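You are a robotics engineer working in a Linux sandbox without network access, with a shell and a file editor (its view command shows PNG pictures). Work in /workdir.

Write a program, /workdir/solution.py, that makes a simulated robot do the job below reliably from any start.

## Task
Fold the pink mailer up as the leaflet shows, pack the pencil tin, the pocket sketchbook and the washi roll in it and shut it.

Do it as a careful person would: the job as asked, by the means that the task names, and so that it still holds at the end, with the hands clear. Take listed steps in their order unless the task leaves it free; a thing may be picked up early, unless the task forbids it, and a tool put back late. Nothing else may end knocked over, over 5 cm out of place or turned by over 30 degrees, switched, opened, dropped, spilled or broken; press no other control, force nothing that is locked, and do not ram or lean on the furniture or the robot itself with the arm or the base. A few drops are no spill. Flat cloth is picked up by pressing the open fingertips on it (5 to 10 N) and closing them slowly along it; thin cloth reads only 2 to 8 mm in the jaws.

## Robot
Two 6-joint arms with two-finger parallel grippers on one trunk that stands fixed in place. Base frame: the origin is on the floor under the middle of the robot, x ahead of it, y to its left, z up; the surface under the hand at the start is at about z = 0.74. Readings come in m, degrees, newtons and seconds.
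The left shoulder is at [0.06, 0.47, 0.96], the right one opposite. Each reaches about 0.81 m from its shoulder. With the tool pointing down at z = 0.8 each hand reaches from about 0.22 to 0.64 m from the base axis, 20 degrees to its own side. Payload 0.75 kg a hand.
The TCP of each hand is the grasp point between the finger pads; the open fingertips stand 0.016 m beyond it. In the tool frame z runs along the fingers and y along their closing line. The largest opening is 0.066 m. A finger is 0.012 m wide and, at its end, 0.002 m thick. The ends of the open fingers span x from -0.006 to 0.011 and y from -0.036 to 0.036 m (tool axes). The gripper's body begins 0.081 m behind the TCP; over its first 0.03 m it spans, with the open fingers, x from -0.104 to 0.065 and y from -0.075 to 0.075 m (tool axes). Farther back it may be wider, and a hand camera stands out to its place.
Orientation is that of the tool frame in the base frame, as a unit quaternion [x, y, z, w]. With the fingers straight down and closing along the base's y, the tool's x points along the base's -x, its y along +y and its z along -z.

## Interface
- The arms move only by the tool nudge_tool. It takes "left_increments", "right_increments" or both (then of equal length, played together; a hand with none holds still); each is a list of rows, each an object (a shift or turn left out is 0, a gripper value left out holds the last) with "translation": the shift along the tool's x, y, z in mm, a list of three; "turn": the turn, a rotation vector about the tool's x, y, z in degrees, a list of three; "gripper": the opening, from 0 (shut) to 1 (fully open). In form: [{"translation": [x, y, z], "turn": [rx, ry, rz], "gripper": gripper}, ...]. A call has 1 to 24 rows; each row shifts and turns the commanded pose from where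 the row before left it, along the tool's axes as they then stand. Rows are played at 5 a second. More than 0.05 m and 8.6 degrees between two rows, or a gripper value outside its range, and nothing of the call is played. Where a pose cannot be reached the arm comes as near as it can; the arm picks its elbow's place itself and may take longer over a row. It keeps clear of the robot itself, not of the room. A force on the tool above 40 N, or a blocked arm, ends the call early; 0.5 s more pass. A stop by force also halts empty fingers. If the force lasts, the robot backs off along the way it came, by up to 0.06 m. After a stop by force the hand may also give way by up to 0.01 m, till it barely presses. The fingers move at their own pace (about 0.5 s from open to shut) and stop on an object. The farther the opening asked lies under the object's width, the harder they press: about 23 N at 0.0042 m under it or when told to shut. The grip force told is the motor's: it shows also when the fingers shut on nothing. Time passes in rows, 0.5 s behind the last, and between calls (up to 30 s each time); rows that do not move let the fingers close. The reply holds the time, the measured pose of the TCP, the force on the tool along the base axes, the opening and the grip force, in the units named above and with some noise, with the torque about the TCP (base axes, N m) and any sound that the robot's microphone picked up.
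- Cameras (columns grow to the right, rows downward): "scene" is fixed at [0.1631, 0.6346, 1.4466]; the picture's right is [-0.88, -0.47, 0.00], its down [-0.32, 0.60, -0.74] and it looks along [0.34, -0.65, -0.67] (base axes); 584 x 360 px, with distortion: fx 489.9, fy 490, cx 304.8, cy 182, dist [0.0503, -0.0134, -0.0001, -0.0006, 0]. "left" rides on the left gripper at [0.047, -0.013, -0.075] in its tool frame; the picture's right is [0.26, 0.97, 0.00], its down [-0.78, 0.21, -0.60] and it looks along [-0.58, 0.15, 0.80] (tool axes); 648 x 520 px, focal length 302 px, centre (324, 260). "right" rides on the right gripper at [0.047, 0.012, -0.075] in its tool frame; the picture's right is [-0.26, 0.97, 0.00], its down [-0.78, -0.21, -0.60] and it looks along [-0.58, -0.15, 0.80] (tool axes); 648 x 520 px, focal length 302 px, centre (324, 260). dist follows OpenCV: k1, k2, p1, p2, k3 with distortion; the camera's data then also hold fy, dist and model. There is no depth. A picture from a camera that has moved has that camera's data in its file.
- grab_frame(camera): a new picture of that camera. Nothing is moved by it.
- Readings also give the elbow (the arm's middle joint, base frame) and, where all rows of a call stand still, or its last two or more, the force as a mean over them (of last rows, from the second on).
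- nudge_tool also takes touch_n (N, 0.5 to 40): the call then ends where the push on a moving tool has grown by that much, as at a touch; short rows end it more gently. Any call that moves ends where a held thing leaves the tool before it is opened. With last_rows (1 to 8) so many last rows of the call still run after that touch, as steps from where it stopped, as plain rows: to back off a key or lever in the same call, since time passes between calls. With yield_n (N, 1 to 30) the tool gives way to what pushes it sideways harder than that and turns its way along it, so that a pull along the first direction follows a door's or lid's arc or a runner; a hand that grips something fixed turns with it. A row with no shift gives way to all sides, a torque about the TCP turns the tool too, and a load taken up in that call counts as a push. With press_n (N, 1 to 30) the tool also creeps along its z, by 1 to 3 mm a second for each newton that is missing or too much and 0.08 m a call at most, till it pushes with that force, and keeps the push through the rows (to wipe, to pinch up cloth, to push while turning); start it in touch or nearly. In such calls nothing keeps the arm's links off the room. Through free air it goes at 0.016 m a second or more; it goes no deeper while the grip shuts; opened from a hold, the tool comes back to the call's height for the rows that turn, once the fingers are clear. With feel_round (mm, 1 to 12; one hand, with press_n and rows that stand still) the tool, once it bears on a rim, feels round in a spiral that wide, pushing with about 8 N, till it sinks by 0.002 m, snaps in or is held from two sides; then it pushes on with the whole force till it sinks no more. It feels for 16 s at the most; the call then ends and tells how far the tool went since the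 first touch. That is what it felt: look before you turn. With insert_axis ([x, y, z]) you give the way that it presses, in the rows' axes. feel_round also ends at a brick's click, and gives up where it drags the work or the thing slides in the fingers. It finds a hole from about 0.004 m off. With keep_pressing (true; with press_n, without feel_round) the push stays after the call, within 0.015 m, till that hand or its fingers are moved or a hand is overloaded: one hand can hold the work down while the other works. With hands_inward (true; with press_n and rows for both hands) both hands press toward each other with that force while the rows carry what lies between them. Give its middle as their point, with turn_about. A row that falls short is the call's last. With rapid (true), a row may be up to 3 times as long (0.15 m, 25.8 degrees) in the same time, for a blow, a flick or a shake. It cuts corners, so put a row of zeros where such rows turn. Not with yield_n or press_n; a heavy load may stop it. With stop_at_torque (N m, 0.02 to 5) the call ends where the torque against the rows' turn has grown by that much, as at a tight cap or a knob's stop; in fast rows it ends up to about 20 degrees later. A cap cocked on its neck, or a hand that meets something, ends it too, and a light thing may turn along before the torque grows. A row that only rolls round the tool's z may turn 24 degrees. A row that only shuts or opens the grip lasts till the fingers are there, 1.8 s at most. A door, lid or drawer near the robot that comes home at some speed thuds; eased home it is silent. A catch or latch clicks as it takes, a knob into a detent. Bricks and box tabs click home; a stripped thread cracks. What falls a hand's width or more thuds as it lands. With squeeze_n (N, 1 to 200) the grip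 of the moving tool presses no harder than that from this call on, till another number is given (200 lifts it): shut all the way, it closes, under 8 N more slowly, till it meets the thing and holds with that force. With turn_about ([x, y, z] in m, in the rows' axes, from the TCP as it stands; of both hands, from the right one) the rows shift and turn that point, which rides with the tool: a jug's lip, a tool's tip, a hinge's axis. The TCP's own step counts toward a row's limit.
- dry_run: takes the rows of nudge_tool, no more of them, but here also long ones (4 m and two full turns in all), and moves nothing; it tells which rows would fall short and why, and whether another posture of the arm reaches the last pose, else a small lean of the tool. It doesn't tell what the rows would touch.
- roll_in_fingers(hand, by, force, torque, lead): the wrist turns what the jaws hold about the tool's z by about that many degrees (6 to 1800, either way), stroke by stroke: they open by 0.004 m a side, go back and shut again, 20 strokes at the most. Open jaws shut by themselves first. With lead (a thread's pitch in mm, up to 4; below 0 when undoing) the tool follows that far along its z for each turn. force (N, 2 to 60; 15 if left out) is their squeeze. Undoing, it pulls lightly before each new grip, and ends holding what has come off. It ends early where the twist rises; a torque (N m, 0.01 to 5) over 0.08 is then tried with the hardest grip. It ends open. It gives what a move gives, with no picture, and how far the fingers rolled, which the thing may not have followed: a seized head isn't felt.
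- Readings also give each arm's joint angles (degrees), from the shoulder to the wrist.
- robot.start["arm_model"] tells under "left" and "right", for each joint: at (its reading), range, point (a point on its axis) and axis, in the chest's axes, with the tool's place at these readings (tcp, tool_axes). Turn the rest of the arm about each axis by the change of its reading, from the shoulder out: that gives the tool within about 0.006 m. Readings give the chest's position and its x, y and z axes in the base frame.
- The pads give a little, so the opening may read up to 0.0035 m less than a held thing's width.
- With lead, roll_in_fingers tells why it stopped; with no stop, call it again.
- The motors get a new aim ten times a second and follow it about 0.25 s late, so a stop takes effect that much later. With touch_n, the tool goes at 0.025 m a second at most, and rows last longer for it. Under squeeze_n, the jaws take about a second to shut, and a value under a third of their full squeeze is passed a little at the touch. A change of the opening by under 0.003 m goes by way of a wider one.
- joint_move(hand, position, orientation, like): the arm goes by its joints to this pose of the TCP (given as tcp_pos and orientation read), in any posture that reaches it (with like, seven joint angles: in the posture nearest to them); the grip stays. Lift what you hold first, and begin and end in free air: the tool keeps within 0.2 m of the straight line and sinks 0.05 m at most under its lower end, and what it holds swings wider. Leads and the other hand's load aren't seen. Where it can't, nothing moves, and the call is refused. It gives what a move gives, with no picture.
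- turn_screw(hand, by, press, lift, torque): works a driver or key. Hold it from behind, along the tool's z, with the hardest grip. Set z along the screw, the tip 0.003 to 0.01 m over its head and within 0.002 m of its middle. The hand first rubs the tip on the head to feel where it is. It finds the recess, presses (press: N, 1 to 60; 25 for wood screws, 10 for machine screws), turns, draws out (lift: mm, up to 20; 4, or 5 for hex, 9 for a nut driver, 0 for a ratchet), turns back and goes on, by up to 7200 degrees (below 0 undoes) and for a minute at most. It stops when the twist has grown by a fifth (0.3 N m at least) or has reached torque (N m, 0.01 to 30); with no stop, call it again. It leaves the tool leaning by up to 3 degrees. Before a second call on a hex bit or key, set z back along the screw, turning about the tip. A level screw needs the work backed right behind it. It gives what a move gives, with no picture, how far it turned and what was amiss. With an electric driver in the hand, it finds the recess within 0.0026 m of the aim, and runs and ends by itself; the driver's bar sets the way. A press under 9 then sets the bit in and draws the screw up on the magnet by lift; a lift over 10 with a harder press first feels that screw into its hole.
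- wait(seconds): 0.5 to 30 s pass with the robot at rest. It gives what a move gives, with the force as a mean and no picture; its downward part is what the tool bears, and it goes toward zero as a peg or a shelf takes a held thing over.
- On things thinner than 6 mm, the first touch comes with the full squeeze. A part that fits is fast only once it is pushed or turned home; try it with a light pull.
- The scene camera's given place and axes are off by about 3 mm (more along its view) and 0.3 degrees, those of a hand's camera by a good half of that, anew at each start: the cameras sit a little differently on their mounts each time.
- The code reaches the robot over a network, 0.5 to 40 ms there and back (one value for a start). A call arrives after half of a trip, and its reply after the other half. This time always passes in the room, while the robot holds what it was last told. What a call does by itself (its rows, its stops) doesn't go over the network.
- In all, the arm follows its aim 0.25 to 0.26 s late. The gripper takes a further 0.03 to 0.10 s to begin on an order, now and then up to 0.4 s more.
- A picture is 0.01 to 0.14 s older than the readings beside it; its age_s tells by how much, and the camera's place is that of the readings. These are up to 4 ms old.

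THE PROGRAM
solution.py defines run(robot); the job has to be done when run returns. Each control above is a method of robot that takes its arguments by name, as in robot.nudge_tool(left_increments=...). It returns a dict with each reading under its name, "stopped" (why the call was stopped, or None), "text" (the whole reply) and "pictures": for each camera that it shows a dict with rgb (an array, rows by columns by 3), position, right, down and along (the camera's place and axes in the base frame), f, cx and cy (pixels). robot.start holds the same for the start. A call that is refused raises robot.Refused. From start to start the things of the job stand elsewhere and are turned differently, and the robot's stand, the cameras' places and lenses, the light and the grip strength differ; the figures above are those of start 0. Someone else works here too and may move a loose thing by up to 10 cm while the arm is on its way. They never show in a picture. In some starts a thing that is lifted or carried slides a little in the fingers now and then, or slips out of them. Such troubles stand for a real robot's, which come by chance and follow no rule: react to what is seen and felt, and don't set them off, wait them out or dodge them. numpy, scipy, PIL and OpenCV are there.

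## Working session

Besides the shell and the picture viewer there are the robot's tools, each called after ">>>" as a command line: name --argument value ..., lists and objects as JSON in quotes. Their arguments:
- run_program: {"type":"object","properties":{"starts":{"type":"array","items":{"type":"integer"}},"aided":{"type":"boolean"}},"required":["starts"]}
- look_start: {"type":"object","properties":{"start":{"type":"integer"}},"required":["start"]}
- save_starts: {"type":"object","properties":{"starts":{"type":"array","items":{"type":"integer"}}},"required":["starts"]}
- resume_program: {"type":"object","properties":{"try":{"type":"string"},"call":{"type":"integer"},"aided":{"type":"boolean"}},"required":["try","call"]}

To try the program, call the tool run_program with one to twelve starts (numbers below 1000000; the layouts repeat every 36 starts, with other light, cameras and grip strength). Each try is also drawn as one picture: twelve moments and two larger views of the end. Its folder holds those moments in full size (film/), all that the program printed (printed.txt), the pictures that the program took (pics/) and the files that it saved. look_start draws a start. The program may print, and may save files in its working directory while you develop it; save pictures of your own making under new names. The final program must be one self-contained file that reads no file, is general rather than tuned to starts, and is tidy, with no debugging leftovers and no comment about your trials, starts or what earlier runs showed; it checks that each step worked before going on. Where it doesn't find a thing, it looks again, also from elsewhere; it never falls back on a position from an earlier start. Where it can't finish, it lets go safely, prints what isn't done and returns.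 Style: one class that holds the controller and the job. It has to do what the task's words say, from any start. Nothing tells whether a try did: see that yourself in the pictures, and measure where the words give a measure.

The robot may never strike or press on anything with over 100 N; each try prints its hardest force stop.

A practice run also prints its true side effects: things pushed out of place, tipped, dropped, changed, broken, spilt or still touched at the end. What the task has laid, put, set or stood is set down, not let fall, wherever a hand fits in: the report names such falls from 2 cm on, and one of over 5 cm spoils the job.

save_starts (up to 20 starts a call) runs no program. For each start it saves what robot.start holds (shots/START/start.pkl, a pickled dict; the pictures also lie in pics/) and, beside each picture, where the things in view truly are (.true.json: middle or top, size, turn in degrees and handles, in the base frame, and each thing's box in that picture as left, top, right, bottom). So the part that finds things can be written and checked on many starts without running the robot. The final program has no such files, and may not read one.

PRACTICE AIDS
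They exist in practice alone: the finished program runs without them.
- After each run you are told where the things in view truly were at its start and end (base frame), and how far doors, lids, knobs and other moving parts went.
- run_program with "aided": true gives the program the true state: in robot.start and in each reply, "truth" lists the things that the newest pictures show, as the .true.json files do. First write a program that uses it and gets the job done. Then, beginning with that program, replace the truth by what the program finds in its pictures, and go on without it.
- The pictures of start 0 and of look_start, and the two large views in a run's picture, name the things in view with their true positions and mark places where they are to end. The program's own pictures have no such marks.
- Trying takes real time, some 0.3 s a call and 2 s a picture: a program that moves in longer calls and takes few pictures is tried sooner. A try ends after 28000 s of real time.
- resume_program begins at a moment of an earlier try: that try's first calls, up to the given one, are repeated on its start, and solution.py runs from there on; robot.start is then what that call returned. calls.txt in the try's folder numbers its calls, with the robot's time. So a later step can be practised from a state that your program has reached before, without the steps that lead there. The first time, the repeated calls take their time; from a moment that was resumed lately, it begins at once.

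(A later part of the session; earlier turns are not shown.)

>>> run_program --starts '[0,1,3,4,7,9,12,13,18]' --aided true

```text
start 0: the program ran to its end; ended at 753 s after 453 calls; force stops 0; side effects: none; picture: runs/118_start0/film.png
truly, at the start (base frame, m): pink mailer middle [0.427, -0.077, 0.741], turned 24.0 degrees; pencil tin middle [0.665, 0.287, 0.754], turned -90.0 degrees; pink mailer inside top [0.425, -0.074, 0.743], turned 24.0 degrees; pocket sketchbook middle [0.511, 0.301, 0.754], turned -11.0 degrees; washi roll middle [0.589, 0.294, 0.754], turned -96.0 degrees; pink mailer left back ear middle [0.3, -0.044, 0.741], turned to 0.0 degrees (shut 90.0, open 0.0); pink mailer left outer wall middle [0.322, -0.124, 0.741], turned to -0.0 degrees (shut 90.0, open 0.0); pink mailer left wall top middle [0.29, -0.138, 0.741], turned to -0.0 degrees (shut 90.0, open 0.0); pink mailer back wall middle [0.393, -0.001, 0.741], turned to -0.0 degrees (shut 90.0, open 0.0); pink mailer left inner wall middle [0.259, -0.152, 0.741], turned to -0.0 degrees (shut 90.0, open 0.0); pink mailer left front ear middle [0.366, -0.194, 0.741], turned to -0.0 degrees (shut 90.0, open 0.0); pink mailer left lid wing middle [0.274, 0.034, 0.741], turned to 0.0 degrees (shut 90.0, open 0.0); pink mailer front wall middle [0.461, -0.153, 0.741], turned to 0.0 degrees (shut 90.0, open 0.0); pink mailer lid middle [0.36, 0.073, 0.741], turned to -0.0 degrees (shut 90.0, open 0.0); pink mailer right back ear middle [0.488, 0.039, 0.741], turned to 0.0 degrees (shut 90.0, open 0.0); pink mailer right outer wall middle [0.532, -0.031, 0.741], turned to -0.0 degrees (shut 90.0, open 0.0)
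truly, at the end (base frame, m): pink mailer middle [0.275, 0.023, 0.771], turned -110.0 degrees; pencil tin middle [0.665, 0.287, 0.754], turned -90.0 degrees; pink mailer inside top [0.279, 0.022, 0.769], turned -110.0 degrees; pocket sketchbook middle [0.511, 0.301, 0.754], turned -11.0 degrees; washi roll middle [0.589, 0.294, 0.754], turned -96.0 degrees; pink mailer front wall middle [0.243, 0.035, 0.829], turned to 72.2 degrees (shut 90.0, open 0.0); pink mailer right front ear middle [0.235, -0.049, 0.822], turned to 86.2 degrees (shut 90.0, open 0.0); pink mailer right lid wing middle [0.379, -0.116, 0.77], turned to 13.8 degrees (shut 90.0, open 0.0); pink mailer left front ear middle [0.291, 0.104, 0.822], turned to 85.5 degrees (shut 90.0, open 0.0); pink mailer right outer wall middle [0.236, -0.085, 0.771], turned to 0.5 degrees (shut 90.0, open 0.0); pink mailer right back ear middle [0.3, -0.072, 0.777], turned to 88.4 degrees (shut 90.0, open 0.0); pink mailer left inner wall middle [0.343, 0.099, 0.826], turned to 69.6 degrees (shut 90.0, open 0.0); pink mailer right wall top middle [0.224, -0.118, 0.772], turned to 1.0 degrees (shut 90.0, open 0.0); pink mailer lid middle [0.411, -0.027, 0.764], turned to -45.1 degrees (shut 90.0, open 0.0); pink mailer right inner wall middle [0.218, -0.15, 0.78], turned to 17.6 degrees (shut 90.0, open 0.0); pink mailer tuck flap middle [0.482, -0.053, 0.748], turned to 0.7 degrees (shut 90.0, open 0.0)
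truly, parts that move: pink mailer left back ear turns from 90 (shut) to 0 (open) degrees: 0 at the start, -13.1 to 164.2 on the way, 84.8 at the end; pink mailer left outer wall turns from 90 (shut) to 0 (open) degrees: -0 at the start, -0.2 to 90.3 on the way, 50.9 at the end; pink mailer left wall top turns from 90 (shut) to 0 (open) degrees: -0 at the start, -1.1 to 69 on the way, 37 at the end; pink mailer back wall turns from 90 (shut) to 0 (open) degrees: -0 at the start, -0.2 to 144 on the way, 66.7 at the end; pink mailer left inner wall turns from 90 (shut) to 0 (open) degrees: -0 at the start, -0 to 116.8 on the way, 69.6 at the end; pink mailer left front ear turns from 90 (shut) to 0 (open) degrees: -0 at the start, -4.9 to 172 on the way, 85.5 at the end; pink mailer left lid wing turns from 90 (shut) to 0 (open) degrees: 0 at the start, 0 to 1.6 on the way, 1 at the end; pink mailer front wall turns from 90 (shut) to 0 (open) degrees: 0 at the start, 0 to 138.9 on the way, 72.2 at the end

start 1: the program ran to its end; ended at 1033 s after 700 calls; force stops 0; side effects: none; picture: runs/118_start1/film.png
truly, at the start (base frame, m): pink mailer middle [0.33, -0.15, 0.741], turned 0.0 degrees; pencil tin middle [0.477, 0.149, 0.754], turned 103.0 degrees; pink mailer inside top [0.33, -0.146, 0.743], turned 0.0 degrees; pocket sketchbook middle [0.629, 0.17, 0.754], turned -178.0 degrees; washi roll middle [0.552, 0.159, 0.754], turned 98.0 degrees; pink mailer back wall middle [0.33, -0.067, 0.741], turned to -0.0 degrees (shut 90.0, open 0.0); pink mailer front wall middle [0.33, -0.233, 0.741], turned to 0.0 degrees (shut 90.0, open 0.0); pink mailer tuck flap middle [0.33, 0.092, 0.741], turned to -0.0 degrees (shut 90.0,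 open 0.0); pink mailer left outer wall middle [0.215, -0.15, 0.741], turned to -0.0 degrees (shut 90.0, open 0.0); pink mailer left back ear middle [0.227, -0.068, 0.741], turned to 0.0 degrees (shut 90.0, open 0.0); pink mailer right outer wall middle [0.445, -0.15, 0.741], turned to -0.0 degrees (shut 90.0, open 0.0); pink mailer right back ear middle [0.433, -0.068, 0.741], turned to 0.0 degrees (shut 90.0, open 0.0); pink mailer left front ear middle [0.227, -0.232, 0.741], turned to -0.0 degrees (shut 90.0, open 0.0); pink mailer right front ear middle [0.433, -0.232, 0.741], turned to -0.0 degrees (shut 90.0, open 0.0); pink mailer lid middle [0.33, 0.014, 0.741], turned to -0.0 degrees (shut 90.0, open 0.0); pink mailer right wall top middle [0.48, -0.15, 0.741], turned to -0.0 degrees (shut 90.0, open 0.0)
truly, at the end (base frame, m): pink mailer middle [0.307, -0.001, 0.741], turned -90.0 degrees; pencil tin middle [0.507, 0.124, 0.754], turned 114.0 degrees; pink mailer inside top [0.311, -0.001, 0.743], turned -90.0 degrees; pocket sketchbook middle [0.653, 0.173, 0.754], turned -167.0 degrees; washi roll middle [0.579, 0.148, 0.754], turned 109.0 degrees; pink mailer left wall top middle [0.306, 0.08, 0.805], turned to 76.4 degrees (shut 90.0, open 0.0); pink mailer right wall top middle [0.307, -0.081, 0.805], turned to 79.4 degrees (shut 90.0, open 0.0); pink mailer right lid wing middle [0.406, -0.094, 0.837], turned to 15.9 degrees (shut 90.0, open 0.0); pink mailer left lid wing middle [0.408, 0.095, 0.832], turned to 0.8 degrees (shut 90.0, open 0.0); pink mailer left inner wall middle [0.306, 0.076, 0.775], turned to 102.8 degrees (shut 90.0, open 0.0); pink mailer left outer wall middle [0.306, 0.083, 0.773], turned to 89.6 degrees (shut 90.0,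 open 0.0); pink mailer right inner wall middle [0.307, -0.077, 0.775], turned to 99.8 degrees (shut 90.0, open 0.0); pink mailer left front ear middle [0.273, 0.079, 0.774], turned to 89.4 degrees (shut 90.0, open 0.0); pink mailer right outer wall middle [0.307, -0.084, 0.773], turned to 89.6 degrees (shut 90.0, open 0.0); pink mailer right front ear middle [0.274, -0.081, 0.774], turned to 89.5 degrees (shut 90.0, open 0.0); pink mailer left back ear middle [0.34, 0.08, 0.774], turned to 89.4 degrees (shut 90.0, open 0.0)
truly, parts that move: pink mailer back wall turns from 90 (shut) to 0 (open) degrees: -0 at the start, -0.4 to 144.5 on the way, 81.9 at the end; pink mailer front wall turns from 90 (shut) to 0 (open) degrees: 0 at the start, 0 to 130.7 on the way, 81.9 at the end; pink mailer tuck flap turns from 90 (shut) to 0 (open) degrees: -0 at the start, -0.4 to 0.5 on the way, -0.3 at the end; pink mailer left outer wall turns from 90 (shut) to 0 (open) degrees: -0 at the start, -1.7 to 90.7 on the way, 89.6 at the end; pink mailer left back ear turns from 90 (shut) to 0 (open) degrees: 0 at the start, -14 to 160.9 on the way, 89.4 at the end; pink mailer right outer wall turns from 90 (shut) to 0 (open) degrees: -0 at the start, -0.1 to 90.4 on the way, 89.6 at the end; pink mailer right back ear turns from 90 (shut) to 0 (open) degrees: 0 at the start, -13.5 to 169.1 on the way, 89.4 at the end; pink mailer left front ear turns from 90 (shut) to 0 (open) degrees: -0 at the start, -30.7 to 169.2 on the way, 89.4 at the end

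start 3: the program ran to its end; ended at 1277 s after 762 calls; force stops 0; side effects: none; picture: runs/118_start3/film.png
truly, at the start (base frame, m): pink mailer middle [0.305, -0.163, 0.741], turned -70.0 degrees; pencil tin middle [0.482, 0.173, 0.754], turned -85.0 degrees; pink mailer inside top [0.309, -0.162, 0.743], turned -70.0 degrees; pocket sketchbook middle [0.328, 0.174, 0.754], turned -6.0 degrees; washi roll middle [0.406, 0.174, 0.754], turned -90.0 degrees; pink mailer back wall middle [0.384, -0.135, 0.741], turned to -0.0 degrees (shut 90.0, open 0.0); order board middle [0.406, 0.174, 0.745], turned -90.0 degrees; pink mailer left outer wall middle [0.267, -0.055, 0.741], turned to -0.0 degrees (shut 90.0, open 0.0); pink mailer left back ear middle [0.348, -0.039, 0.741], turned to 0.0 degrees (shut 90.0, open 0.0); pink mailer front wall middle [0.227, -0.191, 0.741], turned to 0.0 degrees (shut 90.0, open 0.0); pink mailer right back ear middle [0.417, -0.232, 0.741], turned to 0.0 degrees (shut 90.0, open 0.0); pink mailer right outer wall middle [0.344, -0.271, 0.741], turned to -0.0 degrees (shut 90.0, open 0.0); pink mailer left wall top middle [0.255, -0.022, 0.741], turned to -0.0 degrees (shut 90.0, open 0.0); pink mailer left front ear middle [0.194, -0.094, 0.741], turned to -0.0 degrees (shut 90.0, open 0.0); pink mailer lid middle [0.46, -0.108, 0.741], turned to -0.0 degrees (shut 90.0, open 0.0); pink mailer left lid wing middle [0.428, -0.018, 0.741], turned to 0.0 degrees (shut 90.0, open 0.0)
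truly, at the end (base frame, m): pink mailer middle [0.35, -0.003, 0.741], turned -94.0 degrees; order board middle [0.402, 0.188, 0.745], turned -88.0 degrees; pink mailer right wall top middle [0.344, -0.083, 0.805], turned to 84.6 degrees (shut 90.0, open 0.0); pink mailer left wall top middle [0.356, 0.077, 0.805], turned to 80.5 degrees (shut 90.0, open 0.0); pink mailer right outer wall middle [0.344, -0.086, 0.773], turned to 89.6 degrees (shut 90.0, open 0.0); pink mailer right lid wing middle [0.348, -0.075, 0.781], turned to 89.3 degrees (shut 90.0, open 0.0); pink mailer right inner wall middle [0.344, -0.079, 0.774], turned to 94.7 degrees (shut 90.0, open 0.0); pink mailer left outer wall middle [0.356, 0.08, 0.773], turned to 89.6 degrees (shut 90.0, open 0.0); pink mailer right front ear middle [0.315, -0.081, 0.772], turned to 89.4 degrees (shut 90.0, open 0.0); pink mailer left inner wall middle [0.356, 0.073, 0.775], turned to 98.8 degrees (shut 90.0, open 0.0); pink mailer left lid wing middle [0.358, 0.064, 0.781], turned to 100.0 degrees (shut 90.0, open 0.0); pink mailer lid middle [0.353, -0.003, 0.804], turned to 91.7 degrees (shut 90.0, open 0.0); pink mailer tuck flap middle [0.303, 0.001, 0.776], turned to 87.7 degrees (shut 90.0, open 0.0); pink mailer front wall middle [0.298, 0.001, 0.773], turned to 89.2 degrees (shut 90.0, open 0.0); pink mailer back wall middle [0.402, -0.007, 0.773], turned to 88.8 degrees (shut 90.0, open 0.0)
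truly, parts that move: pink mailer back wall turns from 90 (shut) to 0 (open) degrees: -0 at the start, -0.3 to 144.8 on the way, 88.8 at the end; pink mailer left outer wall turns from 90 (shut) to 0 (open) degrees: -0 at the start, -0.2 to 90.4 on the way, 89.6 at the end; pink mailer left back ear turns from 90 (shut) to 0 (open) degrees: 0 at the start, -14.6 to 154.8 on the way, 89.5 at the end; pink mailer front wall turns from 90 (shut) to 0 (open) degrees: 0 at the start, 0 to 140.6 on the way, 89.2 at the end; pink mailer right back ear turns from 90 (shut) to 0 (open) degrees: 0 at the start, -14.1 to 169.9 on the way, 89.4 at the end; pink mailer right outer wall turns from 90 (shut) to 0 (open) degrees: -0 at the start, -0.3 to 90.1 on the way, 89.6 at the end; pink mailer left wall top turns from 90 (shut) to 0 (open) degrees: -0 at the start, -1.1 to 82.3 on the way, 80.5 at the end; pink mailer left front ear turns from 90 (shut) to 0 (open) degrees: -0 at the start, -7.2 to 167.3 on the way, 89.4 at the end

start 4: the program ran to its end; ended at 728 s after 424 calls; force stops 0; side effects: none; picture: runs/118_start4/film.png
truly, at the start (base frame, m): pink mailer middle [0.36, -0.175, 0.741], turned -110.0 degrees; pencil tin middle [0.518, 0.135, 0.754], turned -82.0 degrees; pink mailer inside top [0.364, -0.177, 0.743], turned -110.0 degrees; pocket sketchbook middle [0.364, 0.129, 0.754], turned -3.0 degrees; washi roll middle [0.442, 0.132, 0.754], turned -87.0 degrees; order board middle [0.442, 0.132, 0.745], turned -87.0 degrees; pink mailer left inner wall middle [0.421, -0.002, 0.741], turned to -0.0 degrees (shut 90.0, open 0.0); pink mailer back wall middle [0.438, -0.203, 0.741], turned to -0.0 degrees (shut 90.0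, open 0.0); pink mailer front wall middle [0.282, -0.148, 0.741], turned to 0.0 degrees (shut 90.0, open 0.0); pink mailer left front ear middle [0.317, -0.051, 0.741], turned to -0.0 degrees (shut 90.0, open 0.0); pink mailer left wall top middle [0.41, -0.034, 0.741], turned to -0.0 degrees (shut 90.0, open 0.0); pink mailer right outer wall middle [0.321, -0.284, 0.741], turned to -0.0 degrees (shut 90.0, open 0.0); pink mailer right back ear middle [0.402, -0.299, 0.741], turned to 0.0 degrees (shut 90.0, open 0.0); pink mailer left outer wall middle [0.398, -0.067, 0.741], turned to -0.0 degrees (shut 90.0, open 0.0); pink mailer left back ear middle [0.471, -0.106, 0.741], turned to 0.0 degrees (shut 90.0, open 0.0); pink mailer right front ear middle [0.249, -0.245, 0.741], turned to -0.0 degrees (shut 90.0, open 0.0)
truly, at the end (base frame, m): pink mailer middle [0.283, -0.034, 0.772], turned -114.0 degrees; pencil tin middle [0.518, 0.137, 0.754], turned -84.0 degrees; pink mailer inside top [0.287, -0.036, 0.771], turned -114.0 degrees; pocket sketchbook middle [0.364, 0.134, 0.754], turned -5.0 degrees; washi roll middle [0.441, 0.14, 0.754], turned -84.0 degrees; pink mailer right front ear middle [0.241, -0.104, 0.823], turned to 86.2 degrees (shut 90.0, open 0.0); pink mailer front wall middle [0.255, -0.021, 0.831], turned to 74.2 degrees (shut 90.0, open 0.0); pink mailer right outer wall middle [0.236, -0.139, 0.773], turned to 0.5 degrees (shut 90.0, open 0.0); pink mailer left front ear middle [0.308, 0.045, 0.822], turned to 85.2 degrees (shut 90.0, open 0.0); pink mailer right wall top middle [0.222, -0.171, 0.773], turned to 1.1 degrees (shut 90.0, open 0.0); pink mailer right back ear middle [0.3, -0.131, 0.777], turned to 87.9 degrees (shut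 90.0, open 0.0); pink mailer right inner wall middle [0.215, -0.203, 0.782], turned to 18.6 degrees (shut 90.0, open 0.0); pink mailer right lid wing middle [0.377, -0.18, 0.771], turned to 14.8 degrees (shut 90.0, open 0.0); pink mailer left inner wall middle [0.357, 0.035, 0.825], turned to 70.0 degrees (shut 90.0, open 0.0); pink mailer back wall middle [0.346, -0.063, 0.758], turned to 68.2 degrees (shut 90.0, open 0.0); pink mailer left outer wall middle [0.339, 0.053, 0.791], turned to 51.9 degrees (shut 90.0, open 0.0)
truly, parts that move: pink mailer left inner wall turns from 90 (shut) to 0 (open) degrees: -0 at the start, -0 to 117.4 on the way, 70 at the end; pink mailer back wall turns from 90 (shut) to 0 (open) degrees: -0 at the start, -0.1 to 144.4 on the way, 68.2 at the end; pink mailer front wall turns from 90 (shut) to 0 (open) degrees: 0 at the start, 0 to 142 on the way, 74.2 at the end; pink mailer left front ear turns from 90 (shut) to 0 (open) degrees: -0 at the start, -9.3 to 169.9 on the way, 85.2 at the end; pink mailer left wall top turns from 90 (shut) to 0 (open) degrees: -0 at the start, -1.3 to 72.8 on the way, 39.3 at the end; pink mailer right outer wall turns from 90 (shut) to 0 (open) degrees: -0 at the start, -0.6 to 4.5 on the way, 0.5 at the end; pink mailer right back ear turns from 90 (shut) to 0 (open) degrees: 0 at the start, -13.6 to 168.7 on the way, 87.9 at the end; pink mailer left outer wall turns from 90 (shut) to 0 (open) degrees: -0 at the start, -0.2 to 90.3 on the way, 51.9 at the end

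start 7: the program ran to its end; ended at 669 s after 384 calls; force stops 0; side effects: none; picture: runs/118_start7/film.png
truly, at the start (base frame, m): pink mailer middle [0.356, -0.08, 0.741], turned -108.0 degrees; pencil tin middle [0.502, 0.269, 0.754], turned -90.0 degrees; pink mailer inside top [0.36, -0.081, 0.743], turned -108.0 degrees; pocket sketchbook middle [0.349, 0.282, 0.754], turned -11.0 degrees; washi roll middle [0.427, 0.276, 0.754], turned -95.0 degrees; pink mailer front wall middle [0.278, -0.054, 0.741], turned to 0.0 degrees (shut 90.0, open 0.0); pink mailer left outer wall middle [0.392, 0.03, 0.741], turned to -0.0 degrees (shut 90.0, open 0.0); pink mailer left front ear middle [0.31, 0.043, 0.741], turned to -0.0 degrees (shut 90.0, open 0.0); pink mailer back wall middle [0.435, -0.105, 0.741], turned to -0.0 degrees (shut 90.0, open 0.0); pink mailer left wall top middle [0.402, 0.063, 0.741], turned to -0.0 degrees (shut 90.0, open 0.0); pink mailer left back ear middle [0.465, -0.007, 0.741], turned to 0.0 degrees (shut 90.0, open 0.0); pink mailer right front ear middle [0.247, -0.152, 0.741], turned to -0.0 degrees (shut 90.0, open 0.0); pink mailer right outer wall middle [0.321, -0.189, 0.741], turned to -0.0 degrees (shut 90.0, open 0.0); pink mailer left inner wall middle [0.413, 0.095, 0.741], turned to -0.0 degrees (shut 90.0, open 0.0); pink mailer right back ear middle [0.402, -0.202, 0.741], turned to 0.0 degrees (shut 90.0, open 0.0); pink mailer right wall top middle [0.31, -0.222, 0.741], turned to -0.0 degrees (shut 90.0, open 0.0)
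truly, at the end (base frame, m): pink mailer middle [0.319, -0.001, 0.772], turned -79.0 degrees; pencil tin middle [0.502, 0.269, 0.754], turned -90.0 degrees; pocket sketchbook middle [0.349, 0.282, 0.754], turned -11.0 degrees; washi roll middle [0.427, 0.276, 0.754], turned -95.0 degrees; pink mailer front wall middle [0.285, -0.005, 0.83], turned to 73.4 degrees (shut 90.0, open 0.0); pink mailer right front ear middle [0.321, -0.087, 0.826], turned to 71.6 degrees (shut 90.0, open 0.0); pink mailer left front ear middle [0.291, 0.078, 0.82], turned to 87.1 degrees (shut 90.0, open 0.0); pink mailer right outer wall middle [0.338, -0.114, 0.773], turned to -7.7 degrees (shut 90.0, open 0.0); pink mailer left inner wall middle [0.337, 0.099, 0.824], turned to 54.5 degrees (shut 90.0, open 0.0); pink mailer right inner wall middle [0.349, -0.182, 0.773], turned to 13.6 degrees (shut 90.0, open 0.0); pink mailer right wall top middle [0.341, -0.149, 0.77], turned to -1.5 degrees (shut 90.0, open 0.0); pink mailer left outer wall middle [0.313, 0.104, 0.789], turned to 50.2 degrees (shut 90.0, open 0.0); pink mailer right back ear middle [0.394, -0.084, 0.778], turned to 45.0 degrees (shut 90.0, open 0.0); pink mailer left wall top middle [0.324, 0.126, 0.811], turned to 53.7 degrees (shut 90.0, open 0.0); pink mailer back wall middle [0.387, 0.011, 0.762], turned to 67.8 degrees (shut 90.0, open 0.0); pink mailer left back ear middle [0.358, 0.089, 0.777], turned to 86.4 degrees (shut 90.0, open 0.0)
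truly, parts that move: pink mailer front wall turns from 90 (shut) to 0 (open) degrees: 0 at the start, 0 to 140.4 on the way, 73.4 at the end; pink mailer left outer wall turns from 90 (shut) to 0 (open) degrees: -0 at the start, -0.2 to 91.2 on the way, 50.2 at the end; pink mailer left front ear turns from 90 (shut) to 0 (open) degrees: -0 at the start, -6.9 to 171.2 on the way, 87.1 at the end; pink mailer back wall turns from 90 (shut) to 0 (open) degrees: -0 at the start, -0.1 to 143.9 on the way, 67.8 at the end; pink mailer left wall top turns from 90 (shut) to 0 (open) degrees: -0 at the start, -1.3 to 98.1 on the way, 53.7 at the end; pink mailer left back ear turns from 90 (shut) to 0 (open) degrees: 0 at the start, -13.2 to 163 on the way, 86.4 at the end; pink mailer right front ear turns from 90 (shut) to 0 (open) degrees: -0 at the start, -6.4 to 171.7 on the way, 71.6 at the end; pink mailer right outer wall turns from 90 (shut) to 0 (open) degrees: -0 at the start, -30.9 to 3.8 on the way, -7.7 at the end

start 9: the program ran to its end; ended at 1071 s after 635 calls; force stops 0; side effects: none; picture: runs/118_start9/film.png
truly, at the start (base frame, m): pink mailer middle [0.312, -0.127, 0.741], turned -60.0 degrees; pencil tin middle [0.448, 0.179, 0.754], turned -86.0 degrees; pink mailer inside top [0.315, -0.125, 0.743], turned -60.0 degrees; pocket sketchbook middle [0.294, 0.182, 0.754], turned -7.0 degrees; washi roll middle [0.372, 0.181, 0.754], turned -91.0 degrees; order board middle [0.372, 0.181, 0.745], turned -91.0 degrees; pink mailer left outer wall middle [0.255, -0.027, 0.741], turned to -0.0 degrees (shut 90.0, open 0.0); pink mailer left lid wing middle [0.407, 0.038, 0.741], turned to 0.0 degrees (shut 90.0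, open 0.0); pink mailer left wall top middle [0.237, 0.003, 0.741], turned to -0.0 degrees (shut 90.0, open 0.0); pink mailer left front ear middle [0.19, -0.079, 0.741], turned to -0.0 degrees (shut 90.0, open 0.0); pink mailer left back ear middle [0.332, 0.003, 0.741], turned to 0.0 degrees (shut 90.0, open 0.0); pink mailer front wall middle [0.24, -0.168, 0.741], turned to 0.0 degrees (shut 90.0, open 0.0); pink mailer back wall middle [0.384, -0.085, 0.741], turned to -0.0 degrees (shut 90.0, open 0.0); pink mailer left inner wall middle [0.22, 0.033, 0.741], turned to -0.0 degrees (shut 90.0, open 0.0); pink mailer right outer wall middle [0.369, -0.227, 0.741], turned to -0.0 degrees (shut 90.0, open 0.0); pink mailer lid middle [0.455, -0.045, 0.741], turned to -0.0 degrees (shut 90.0, open 0.0)
truly, at the end (base frame, m): pink mailer middle [0.348, 0.001, 0.741], turned -93.0 degrees; pencil tin middle [0.347, 0.047, 0.751], turned 3.0 degrees; order board middle [0.372, 0.181, 0.745], turned -91.0 degrees; pink mailer left wall top middle [0.353, 0.081, 0.805], turned to 90.0 degrees (shut 90.0, open 0.0); pink mailer right wall top middle [0.343, -0.079, 0.805], turned to 88.4 degrees (shut 90.0, open 0.0); pink mailer left lid wing middle [0.349, 0.069, 0.792], turned to 99.9 degrees (shut 90.0, open 0.0); pink mailer left outer wall middle [0.353, 0.085, 0.773], turned to 89.6 degrees (shut 90.0, open 0.0); pink mailer left front ear middle [0.323, 0.083, 0.772], turned to 89.4 degrees (shut 90.0, open 0.0); pink mailer right lid wing middle [0.341, -0.065, 0.792], turned to 103.1 degrees (shut 90.0, open 0.0); pink mailer right outer wall middle [0.343, -0.082, 0.773], turned to 89.6 degrees (shut 90.0, open 0.0); pink mailer left inner wall middle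 [0.352, 0.078, 0.774], turned to 89.3 degrees (shut 90.0, open 0.0); pink mailer right front ear middle [0.314, -0.077, 0.772], turned to 89.4 degrees (shut 90.0, open 0.0); pink mailer lid middle [0.349, 0.001, 0.814], turned to 77.4 degrees (shut 90.0, open 0.0); pink mailer tuck flap middle [0.3, 0.004, 0.796], turned to 99.9 degrees (shut 90.0, open 0.0); pink mailer front wall middle [0.296, 0.004, 0.773], turned to 89.1 degrees (shut 90.0, open 0.0); pink mailer back wall middle [0.399, -0.002, 0.773], turned to 91.2 degrees (shut 90.0, open 0.0)
truly, parts that move: pink mailer left outer wall turns from 90 (shut) to 0 (open) degrees: -0 at the start, -0.3 to 90.5 on the way, 89.6 at the end; pink mailer left lid wing turns from 90 (shut) to 0 (open) degrees: 0 at the start, 0 to 172 on the way, 99.9 at the end; pink mailer left wall top turns from 90 (shut) to 0 (open) degrees: -0 at the start, -1.2 to 96.8 on the way, 90 at the end; pink mailer left front ear turns from 90 (shut) to 0 (open) degrees: -0 at the start, -6.9 to 169.6 on the way, 89.4 at the end; pink mailer left back ear turns from 90 (shut) to 0 (open) degrees: 0 at the start, -13.8 to 166.4 on the way, 89.5 at the end; pink mailer front wall turns from 90 (shut) to 0 (open) degrees: 0 at the start, 0 to 140.5 on the way, 89.1 at the end; pink mailer back wall turns from 90 (shut) to 0 (open) degrees: -0 at the start, -0.3 to 144.4 on the way, 91.2 at the end; pink mailer left inner wall turns from 90 (shut) to 0 (open) degrees: -0 at the start, -0 to 109.5 on the way, 89.3 at the end

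start 12: the program ran to its end; ended at 1070 s after 616 calls; force stops 0; side effects: none; picture: runs/118_start12/film.png
truly, at the start (base frame, m): pink mailer middle [0.282, -0.12, 0.741], turned -103.0 degrees; pencil tin middle [0.495, 0.2, 0.754], turned -91.0 degrees; pink mailer inside top [0.286, -0.121, 0.743], turned -103.0 degrees; pocket sketchbook middle [0.342, 0.216, 0.754], turned -12.0 degrees; washi roll middle [0.419, 0.208, 0.754], turned -96.0 degrees; pink mailer left outer wall middle [0.307, -0.007, 0.741], turned to -0.0 degrees (shut 90.0, open 0.0); pink mailer left front ear middle [0.225, -0.002, 0.741], turned to -0.0 degrees (shut 90.0, open 0.0); pink mailer left wall top middle [0.314, 0.027, 0.741], turned to -0.0 degrees (shut 90.0, open 0.0); pink mailer front wall middle [0.201, -0.102, 0.741], turned to 0.0 degrees (shut 90.0, open 0.0); pink mailer left back ear middle [0.384, -0.037, 0.741], turned to 0.0 degrees (shut 90.0, open 0.0); pink mailer back wall middle [0.363, -0.138, 0.741], turned to -0.0 degrees (shut 90.0, open 0.0); pink mailer left inner wall middle [0.322, 0.06, 0.741], turned to -0.0 degrees (shut 90.0, open 0.0); order board middle [0.419, 0.208, 0.745], turned -96.0 degrees; pink mailer right outer wall middle [0.257, -0.232, 0.741], turned to -0.0 degrees (shut 90.0, open 0.0); pink mailer right front ear middle [0.18, -0.202, 0.741], turned to -0.0 degrees (shut 90.0, open 0.0); pink mailer left lid wing middle [0.463, -0.063, 0.741], turned to 0.0 degrees (shut 90.0, open 0.0)
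truly, at the end (base frame, m): order board middle [0.419, 0.208, 0.745], turned -96.0 degrees; pink mailer left wall top middle [0.353, 0.079, 0.805], turned to 89.3 degrees (shut 90.0, open 0.0); pink mailer right wall top middle [0.284, -0.066, 0.805], turned to 90.1 degrees (shut 90.0, open 0.0); pink mailer left front ear middle [0.326, 0.091, 0.772], turned to 89.4 degrees (shut 90.0, open 0.0); pink mailer left outer wall middle [0.354, 0.082, 0.773], turned to 89.6 degrees (shut 90.0, open 0.0); pink mailer left inner wall middle [0.351, 0.075, 0.774], turned to 90.0 degrees (shut 90.0, open 0.0); pink mailer left lid wing middle [0.35, 0.067, 0.78], turned to 98.2 degrees (shut 90.0, open 0.0); pink mailer right outer wall middle [0.282, -0.069, 0.773], turned to 89.6 degrees (shut 90.0, open 0.0); pink mailer right lid wing middle [0.289, -0.06, 0.78], turned to 89.2 degrees (shut 90.0, open 0.0); pink mailer right inner wall middle [0.285, -0.063, 0.774], turned to 89.2 degrees (shut 90.0, open 0.0); pink mailer right front ear middle [0.257, -0.053, 0.772], turned to 89.4 degrees (shut 90.0, open 0.0); pink mailer lid middle [0.319, 0.006, 0.803], turned to 91.3 degrees (shut 90.0, open 0.0); pink mailer front wall middle [0.271, 0.029, 0.773], turned to 89.2 degrees (shut 90.0, open 0.0); pink mailer tuck flap middle [0.275, 0.027, 0.774], turned to 88.2 degrees (shut 90.0, open 0.0); pink mailer back wall middle [0.365, -0.016, 0.773], turned to 90.4 degrees (shut 90.0, open 0.0)
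truly, parts that move: pink mailer left outer wall turns from 90 (shut) to 0 (open) degrees: -0 at the start, -0.2 to 90.5 on the way, 89.6 at the end; pink mailer left front ear turns from 90 (shut) to 0 (open) degrees: -0 at the start, -5.7 to 169.7 on the way, 89.4 at the end; pink mailer left wall top turns from 90 (shut) to 0 (open) degrees: -0 at the start, -1.8 to 97.9 on the way, 89.3 at the end; pink mailer front wall turns from 90 (shut) to 0 (open) degrees: 0 at the start, 0 to 139.5 on the way, 89.2 at the end; pink mailer left back ear turns from 90 (shut) to 0 (open) degrees: 0 at the start, -14.3 to 164.9 on the way, 89.4 at the end; pink mailer back wall turns from 90 (shut) to 0 (open) degrees: -0 at the start, -0.1 to 144.6 on the way, 90.4 at the end; pink mailer left inner wall turns from 90 (shut) to 0 (open) degrees: -0 at the start, -0 to 110.7 on the way, 90 at the end; pink mailer right outer wall turns from 90 (shut) to 0 (open) degrees: -0 at the start, -0.1 to 90.4 on the way, 89.6 at the end

start 13: the program ran to its end; ended at 1337 s after 801 calls; force stops 0; side effects: none; picture: runs/118_start13/film.png
truly, at the start (base frame, m): pink mailer middle [0.396, -0.133, 0.741], turned -8.0 degrees; pencil tin middle [0.355, 0.244, 0.754], turned 93.0 degrees; pink mailer inside top [0.397, -0.129, 0.743], turned -8.0 degrees; pocket sketchbook middle [0.509, 0.24, 0.754], turned 172.0 degrees; washi roll middle [0.431, 0.242, 0.754], turned 88.0 degrees; pink mailer left outer wall middle [0.282, -0.116, 0.741], turned to -0.0 degrees (shut 90.0, open 0.0); pink mailer left back ear middle [0.307, -0.037, 0.741], turned to 0.0 degrees (shut 90.0, open 0.0); pink mailer left wall top middle [0.248, -0.111, 0.741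], turned to -0.0 degrees (shut 90.0, open 0.0); pink mailer back wall middle [0.408, -0.05, 0.741], turned to -0.0 degrees (shut 90.0, open 0.0); pink mailer left front ear middle [0.283, -0.198, 0.741], turned to -0.0 degrees (shut 90.0, open 0.0); pink mailer front wall middle [0.384, -0.214, 0.741], turned to 0.0 degrees (shut 90.0, open 0.0); pink mailer left inner wall middle [0.214, -0.106, 0.741], turned to -0.0 degrees (shut 90.0, open 0.0); order board middle [0.431, 0.242, 0.745], turned 88.0 degrees; pink mailer left lid wing middle [0.326, 0.044, 0.741], turned to 0.0 degrees (shut 90.0, open 0.0); pink mailer lid middle [0.42, 0.03, 0.741], turned to -0.0 degrees (shut 90.0, open 0.0); pink mailer right outer wall middle [0.51, -0.15, 0.741], turned to -0.0 degrees (shut 90.0, open 0.0)
truly, at the end (base frame, m): pink mailer middle [0.354, -0.002, 0.741], turned -92.0 degrees; pencil tin middle [0.352, 0.037, 0.751], turned -4.0 degrees; order board middle [0.431, 0.242, 0.745], turned 88.0 degrees; pink mailer left wall top middle [0.357, 0.078, 0.805], turned to 80.7 degrees (shut 90.0, open 0.0); pink mailer right wall top middle [0.351, -0.082, 0.805], turned to 81.5 degrees (shut 90.0, open 0.0); pink mailer left outer wall middle [0.357, 0.081, 0.773], turned to 89.6 degrees (shut 90.0, open 0.0); pink mailer left front ear middle [0.328, 0.079, 0.772], turned to 89.4 degrees (shut 90.0, open 0.0); pink mailer right outer wall middle [0.351, -0.086, 0.773], turned to 89.6 degrees (shut 90.0, open 0.0); pink mailer left lid wing middle [0.365, 0.065, 0.785], turned to 99.7 degrees (shut 90.0, open 0.0); pink mailer left inner wall middle [0.357, 0.074, 0.775], turned to 98.5 degrees (shut 90.0, open 0.0); pink mailer right front ear middle [0.322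, -0.081, 0.772], turned to 89.4 degrees (shut 90.0, open 0.0); pink mailer right inner wall middle [0.351, -0.079, 0.775], turned to 97.8 degrees (shut 90.0, open 0.0); pink mailer right lid wing middle [0.36, -0.069, 0.786], turned to 102.9 degrees (shut 90.0, open 0.0); pink mailer right back ear middle [0.384, -0.084, 0.774], turned to 89.5 degrees (shut 90.0, open 0.0); pink mailer left back ear middle [0.39, 0.077, 0.774], turned to 89.4 degrees (shut 90.0, open 0.0); pink mailer lid middle [0.364, -0.003, 0.808], turned to 92.9 degrees (shut 90.0, open 0.0)
truly, parts that move: pink mailer left outer wall turns from 90 (shut) to 0 (open) degrees: -0 at the start, -0.2 to 89.9 on the way, 89.6 at the end; pink mailer left back ear turns from 90 (shut) to 0 (open) degrees: 0 at the start, -13.8 to 158.5 on the way, 89.4 at the end; pink mailer left wall top turns from 90 (shut) to 0 (open) degrees: -0 at the start, -0.9 to 98 on the way, 80.7 at the end; pink mailer back wall turns from 90 (shut) to 0 (open) degrees: -0 at the start, -0.1 to 144.3 on the way, 82.3 at the end; pink mailer left front ear turns from 90 (shut) to 0 (open) degrees: -0 at the start, -5.6 to 168.5 on the way, 89.4 at the end; pink mailer front wall turns from 90 (shut) to 0 (open) degrees: 0 at the start, 0 to 139.4 on the way, 89 at the end; pink mailer left inner wall turns from 90 (shut) to 0 (open) degrees: -0 at the start, -0 to 109.6 on the way, 98.5 at the end; pink mailer left lid wing turns from 90 (shut) to 0 (open) degrees: 0 at the start, 0 to 172 on the way, 99.7 at the end

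start 18: the program ran to its end; ended at 1206 s after 728 calls; force stops 0; side effects: none; picture: runs/118_start18/film.png
truly, at the start (base frame, m): pink mailer middle [0.346, -0.083, 0.741], turned -115.0 degrees; pencil tin middle [0.544, 0.196, 0.754], turned -96.0 degrees; pink mailer inside top [0.349, -0.085, 0.743], turned -115.0 degrees; pocket sketchbook middle [0.393, 0.227, 0.754], turned -17.0 degrees; washi roll middle [0.469, 0.211, 0.754], turned -101.0 degrees; pink mailer front wall middle [0.271, -0.048, 0.741], turned to 0.0 degrees (shut 90.0, open 0.0); pink mailer left front ear middle [0.315, 0.045, 0.741], turned to -0.0 degrees (shut 90.0, open 0.0); pink mailer right front ear middle [0.229, -0.141, 0.741], turned to -0.0 degrees (shut 90.0, open 0.0); pink mailer left outer wall middle [0.394, 0.021, 0.741], turned to -0.0 degrees (shut 90.0, open 0.0); pink mailer right outer wall middle [0.297, -0.187, 0.741], turned to -0.0 degrees (shut 90.0, open 0.0); pink mailer back wall middle [0.421, -0.118, 0.741], turned to -0.0 degrees (shut 90.0, open 0.0); pink mailer left wall top middle [0.409, 0.053, 0.741], turned to -0.0 degrees (shut 90.0, open 0.0); pink mailer right wall top middle [0.282, -0.219, 0.741], turned to -0.0 degrees (shut 90.0, open 0.0); pink mailer left back ear middle [0.463, -0.024, 0.741], turned to 0.0 degrees (shut 90.0, open 0.0); pink mailer right back ear middle [0.376, -0.21, 0.741], turned to 0.0 degrees (shut 90.0, open 0.0); pink mailer left inner wall middle [0.424, 0.084, 0.741], turned to -0.0 degrees (shut 90.0, open 0.0)
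truly, at the end (base frame, m): pink mailer middle [0.348, 0.005, 0.741], turned -93.0 degrees; pencil tin middle [0.353, 0.052, 0.751], turned 7.0 degrees; pink mailer right wall top middle [0.343, -0.075, 0.805], turned to 79.9 degrees (shut 90.0, open 0.0); pink mailer left wall top middle [0.353, 0.085, 0.805], turned to 79.9 degrees (shut 90.0, open 0.0); order board middle [0.47, 0.211, 0.745], turned -101.0 degrees; pink mailer right outer wall middle [0.343, -0.079, 0.773], turned to 89.6 degrees (shut 90.0, open 0.0); pink mailer left outer wall middle [0.353, 0.088, 0.773], turned to 89.6 degrees (shut 90.0, open 0.0); pink mailer right lid wing middle [0.346, -0.062, 0.785], turned to 103.0 degrees (shut 90.0, open 0.0); pink mailer right inner wall middle [0.343, -0.072, 0.775], turned to 99.3 degrees (shut 90.0, open 0.0); pink mailer left inner wall middle [0.352, 0.081, 0.775], turned to 99.4 degrees (shut 90.0, open 0.0); pink mailer left lid wing middle [0.353, 0.066, 0.787], turned to 117.0 degrees (shut 90.0, open 0.0); pink mailer lid middle [0.351, 0.004, 0.808], turned to 87.5 degrees (shut 90.0, open 0.0); pink mailer tuck flap middle [0.3, 0.007, 0.783], turned to 91.5 degrees (shut 90.0, open 0.0); pink mailer front wall middle [0.296, 0.008, 0.773], turned to 89.2 degrees (shut 90.0, open 0.0); pink mailer back wall middle [0.4, 0.001, 0.773], turned to 88.6 degrees (shut 90.0, open 0.0)
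truly, parts that move: pink mailer front wall turns from 90 (shut) to 0 (open) degrees: 0 at the start, 0 to 140.3 on the way, 89.2 at the end; pink mailer left front ear turns from 90 (shut) to 0 (open) degrees: -0 at the start, -6.8 to 169.8 on the way, 89.5 at the end; pink mailer right front ear turns from 90 (shut) to 0 (open) degrees: -0 at the start, -6.2 to 167.3 on the way, 89.5 at the end; pink mailer left outer wall turns from 90 (shut) to 0 (open) degrees: -0 at the start, -0.2 to 90.9 on the way, 89.6 at the end; pink mailer right outer wall turns from 90 (shut) to 0 (open) degrees: -0 at the start, -0.1 to 90.4 on the way, 89.6 at the end; pink mailer back wall turns from 90 (shut) to 0 (open) degrees: -0 at the start, -0.1 to 144.4 on the way, 88.6 at the end; pink mailer left wall top turns from 90 (shut) to 0 (open) degrees: -0 at the start, -1 to 98.1 on the way, 79.9 at the end; pink mailer right wall top turns from 90 (shut) to 0 (open) degrees: -0 at the start, -1.1 to 85.2 on the way, 79.9 at the end
```

```bash
cd /workdir; awk 'NR%2==0{print $3}' /tmp/mem.txt | sort -n | tail -1; for s in 0 1 3 4 7 9 12 13 18; do echo "== $s: $(grep 'MARK end' runs/118_start$s/out.txt)"; grep -a "TROUBLE\|AGAIN\|HALT\|STOP\|FINISHED\|Error\|TILT" runs/118_start$s/out.txt | cut -c1-130 | head -12; done
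```

```text
1446
== 0: 453 MARK end 824s cpu63 rss375
136 TROUBLE the right arm fell short
398 LOOK 75/755 (331,-10,-74) d(-42,-10,14) FW=85(!72) BW=108(!67) L=-50(!-45) LFE=86 LBE=89(!85) LOW=107(!51) LWT=14(!37) LIW=59(
398 LOOK 62/523 (287,-33,-11) d(-21,-56,77) FW=102(!72) BW=91(!67) L=-52(!-45) LFE=90(!86) LBE=90(!85) LOW=51 LWT=38 LIW=66(!70) R
403 LOOK 118/907 (301,-71,-1) d(17,-34,9) FW=95(!72) L=-68(!-45) LFE=90(!86) LOW=91(!51) LWT=28(!37) LIW=57(!70) RFE=91(!86) RBE=9
403 LOOK 106/857 (294,-74,17) d(10,-38,26) FW=80(!72) BW=83 L=-59(!-45) LFE=89(!86) LBE=97 LOW=63(!51) LWT=47(!37) LIW=59(!70) RFE
408 LOOK 148/1010 (334,-87,8) d(32,-27,-11) FW=105(!72) BW=78(!67) L=-83(!-45) TF=30(!1) LFE=93(!86) LBE=77 LLW=18 LOW=89 LWT=60 L
408 LOOK 152/858 (336,-86,13) d(35,-26,-6) FW=99(!72) BW=99(!67) L=-91(!-45) TF=20(!1) LFE=89(!86) LBE=98 LLW=18 LOW=70 LWT=95 LIW
413 LOOK 158/889 (315,-97,19) d(-22,-3,5) FW=140(!72) BW=96 L=-75(!-45) TF=-14(!1) LFE=143(!86) LBE=72 LLW=52 LOW=59 LWT=-0 LIW=28
413 LOOK 176/925 (310,-95,16) d(-25,0,3) FW=136(!72) BW=96 L=-70(!-45) TF=-25(!1) LFE=72(!86) LBE=72 LLW=52 LOW=105 LWT=47 LIW=30(
413 AGAIN the mailer is not seen as it should be
418 LOOK 121/995 (312,-92,16) d(-7,5,0) FW=99(!72) BW=96(!67) L=-69(!-45) LFE=90(!86) LIW=70 RFE=92(!86) RBE=95(!88) RLW=9(!14) RI
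418 LOOK 121/995 (312,-92,16) d(-7,5,0) FW=99(!72) BW=96(!67) L=-69(!-45) LFE=90(!86) LIW=70 RFE=92(!86) RBE=95(!88) RLW=9(!14) RI
== 1: 700 MARK end 1048s cpu62 rss355
405 STOP row 4 (left hand): the held thing left the tool; the commanded pose is now
525 TROUBLE the pencil tin is out of reach
533 TROUBLE the pencil tin is out of reach
541 TROUBLE the pencil tin is out of reach
549 TROUBLE the pencil tin is out of reach
557 TROUBLE the pencil tin is out of reach
565 TROUBLE the pencil tin is out of reach
573 TROUBLE the pencil tin is out of reach
578 AGAIN packing the pencil tin
586 TROUBLE the pencil tin is out of reach
594 TROUBLE the pencil tin is out of reach
602 TROUBLE the pencil tin is out of reach
== 3: 762 MARK end 1297s cpu73 rss408
370 LOOK 235/975 (301,-17,-94) d(-39,-42,-5) FW=110 L=-62 LBE=85 LOW=53 LWT=37(!34) LIW=77(!69) RFE=83(!89) RBE=92 RIW=24(!18) err
370 LOOK 778/978 (265,-10,-98) d(-46,-79,-8) FW=85 BW=34 L=-46 LFE=90(!86) LBE=82 LOW=49 LWT=88(!34) LIW=67 RFE=88 RBE=93 RLW=26 R
435 LOOK 482/986 (259,5,-100) d(-19,-23,-2) FW=104(!73) BW=34 L=-11 LFE=85 LBE=84 LOW=22(!51) LWT=106(!41) LIW=59(!71) RFE=92 RLW=
435 LOOK 227/955 (272,6,-106) d(-23,-10,-8) FW=95(!73) BW=77 L=-59 LFE=89(!85) LBE=91(!82) LOW=55(!51) LWT=11(!41) LIW=62(!71) RFE
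440 LOOK 518/1085 (258,5,-99) d(1,-15,5) FW=87 BW=43 L=-55 LFE=95(!85) LBE=91(!82) LOW=81(!51) LWT=98(!41) LIW=-2(!71) RFE=89 RBE=
440 LOOK 518/1085 (258,5,-99) d(1,-15,5) FW=87 BW=43 L=-55 LFE=95(!85) LBE=91(!82) LOW=81(!51) LWT=98(!41) LIW=-2(!71) RFE=89 RBE=
445 LOOK 857/1191 (258,5,-100) d(-3,-5,2) FW=101(!73) BW=33 LFE=98(!85) LBE=90(!82) LOW=58(!51) LWT=6(!41) LIW=63(!71) RFE=92 ROW=
445 TROUBLE the right back ear is out of reach
450 LOOK 861/1202 (259,4,-100) d(1,0,0) FW=103(!73) BW=34 LFE=97(!85) LBE=89(!82) LOW=58(!51) LWT=7(!41) LIW=63(!71) ROW=6(!0) RWT
450 TROUBLE the right back ear is out of reach
455 LOOK 855/1196 (259,4,-100) d(-0,-0,-0) FW=104(!73) BW=34 LFE=97(!85) LBE=90(!82) LOW=58(!51) LWT=8(!41) LIW=62(!71) RFE=93(!90
455 TROUBLE the right front ear is out of reach
== 4: 424 MARK end 789s cpu60 rss398
161 TROUBLE the right arm fell short
369 LOOK 127/966 (320,-41,-75) d(-37,-24,12) FW=88(!74) BW=100 L=-42 LFE=91(!85) LBE=89(!84) LOW=103(!52) LWT=21(!39) LIW=64(!70) 
369 LOOK 114/936 (317,-85,-36) d(8,-29,51) FW=95(!74) LFE=90(!85) LBE=90(!84) LOW=93(!52) LWT=1(!39) LIW=97(!70) RFE=96(!86) RBE=9
374 LOOK 117/878 (290,-105,-12) d(-31,-20,17) FW=100(!74) BW=79(!70) L=-44 LFE=90(!85) LBE=90(!84) LOW=53 LWT=40 LIW=0(!70) RFE=95
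374 LOOK 138/875 (289,-105,-11) d(-32,-21,17) FW=100(!74) BW=81(!70) L=-49(!-45) LFE=90(!85) LBE=90(!84) LOW=59(!52) LWT=36(!39) L
379 LOOK 122/1033 (296,-128,-4) d(-1,-22,10) FW=98(!74) BW=76(!69) L=-75(!-45) TF=-7(!0) LFE=90(!85) LBE=82 LLW=-22 LOW=78 LWT=-9 
379 LOOK 93/816 (296,-140,11) d(1,-34,25) FW=110(!74) BW=89(!69) L=-66(!-45) TF=-27(!0) LFE=90(!85) LLW=-4 LOW=52 LWT=33 LIW=54 RF
384 LOOK 126/1057 (316,-161,19) d(11,-29,7) FW=143(!74) BW=72(!69) L=-36(!-45) TF=-51(!0) LFE=86 LBE=42 LLW=50 LOW=97(!52) LWT=30 
384 LOOK 158/1066 (316,-147,13) d(14,-16,-0) FW=130(!74) BW=61(!69) L=-33(!-45) TF=-45(!0) LFE=130(!85) LBE=37 LLW=-30 LOW=72(!52)
384 AGAIN the mailer is not seen as it should be
389 LOOK 70/598 (309,-155,15) d(-9,-7,4) FW=90(!74) BW=90(!69) L=-60(!-45) LIW=66(!70) RFE=97(!86) RBE=97(!88) RLW=9(!15) err 100.
389 LOOK 70/598 (309,-155,15) d(-9,-7,4) FW=90(!74) BW=90(!69) L=-60(!-45) LIW=66(!70) RFE=97(!86) RBE=97(!88) RLW=9(!15) err 100.
== 7: 384 MARK end 762s cpu64 rss375
316 STOP row 4 (left hand): the held thing left the tool; the commanded pose is now
328 LOOK 329/1028 (323,-17,-80) d(-40,-16,9) FW=98(!73) BW=61(!68) L=-67 LBE=97(!86) LOW=12(!50) LWT=62(!54) LIW=66(!54) RFE=90(!7
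328 LOOK 566/1047 (321,-3,-79) d(-55,-17,10) FW=98(!73) BW=34(!68) L=-48 LFE=90(!87) LBE=82(!86) LOW=103(!50) LWT=79(!54) LIW=59(!
333 LOOK 227/1004 (323,8,-83) d(6,-11,3) FW=85(!73) BW=57 L=-58 LOW=70(!50) LWT=30(!54) LIW=65(!54) RFE=101(!72) RBE=91(!45) ROW=2
333 LOOK 87/672 (355,71,-163) d(-56,24,-76) FW=78(!73) BW=79 L=-56 LBE=90(!86) LOW=92(!50) LWT=20(!54) LIW=60(!54) RFE=88(!72) RBE
338 LOOK 175/1221 (364,58,-158) d(3,7,5) FW=68(!73) BW=87(!68) L=-91(!-48) TF=-36 LFE=103(!87) LBE=93(!86) LLW=-13(!0) LOW=76(!50)
338 LOOK 769/1345 (321,-3,-79) d(62,53,84) FW=68(!73) BW=35(!68) L=-47 LFE=85 LBE=82(!86) LLW=-5(!0) LOW=66(!50) LWT=26(!54) LIW=2
343 LOOK 757/1315 (322,-1,-79) d(24,-9,11) FW=81(!73) BW=35(!68) L=-47 LFE=53(!87) LBE=81(!86) LLW=-5(!0) LOW=29(!50) LWT=43(!54) 
343 LOOK 300/1400 (407,-25,2) d(48,76,92) FW=75 BW=83(!68) L=-102(!-48) TF=-57 LFE=79(!87) LBE=80(!86) LLW=31(!0) LOW=48 LWT=-17(!
343 AGAIN the mailer is not seen as it should be
349 LOOK 94/1036 (373,-37,17) d(-21,-8,13) FW=81(!73) BW=77 L=-63(!-48) LBE=86 LOW=71(!50) LWT=29(!54) LIW=58(!54) RFE=90(!72) RBE
349 LOOK 69/973 (423,-65,59) d(27,-39,54) FW=97(!73) BW=83 L=-48 LOW=43(!50) LWT=40(!54) LIW=68(!54) RFE=90(!72) RBE=92(!45) RLW=1
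== 9: 635 MARK end 1130s cpu47 rss381
467 STOP row 6 (left hand): the held thing left the tool; the commanded pose is now
467 TROUBLE stopped in row 6 (left hand): the held t
633 FINISHED
== 12: 616 MARK end 1050s cpu49 rss358
76 TROUBLE the right arm fell short
614 FINISHED
== 13: 801 MARK end 1403s cpu72 rss387
73 TROUBLE no flap to slide the mailer by
520 TROUBLE the washi roll is not in the fingers
700 AGAIN shutting the lid: it did not hold
720 AGAIN the mailer is not seen as it should be
799 FINISHED
== 18: 728 MARK end 1218s cpu51 rss386
726 FINISHED
```

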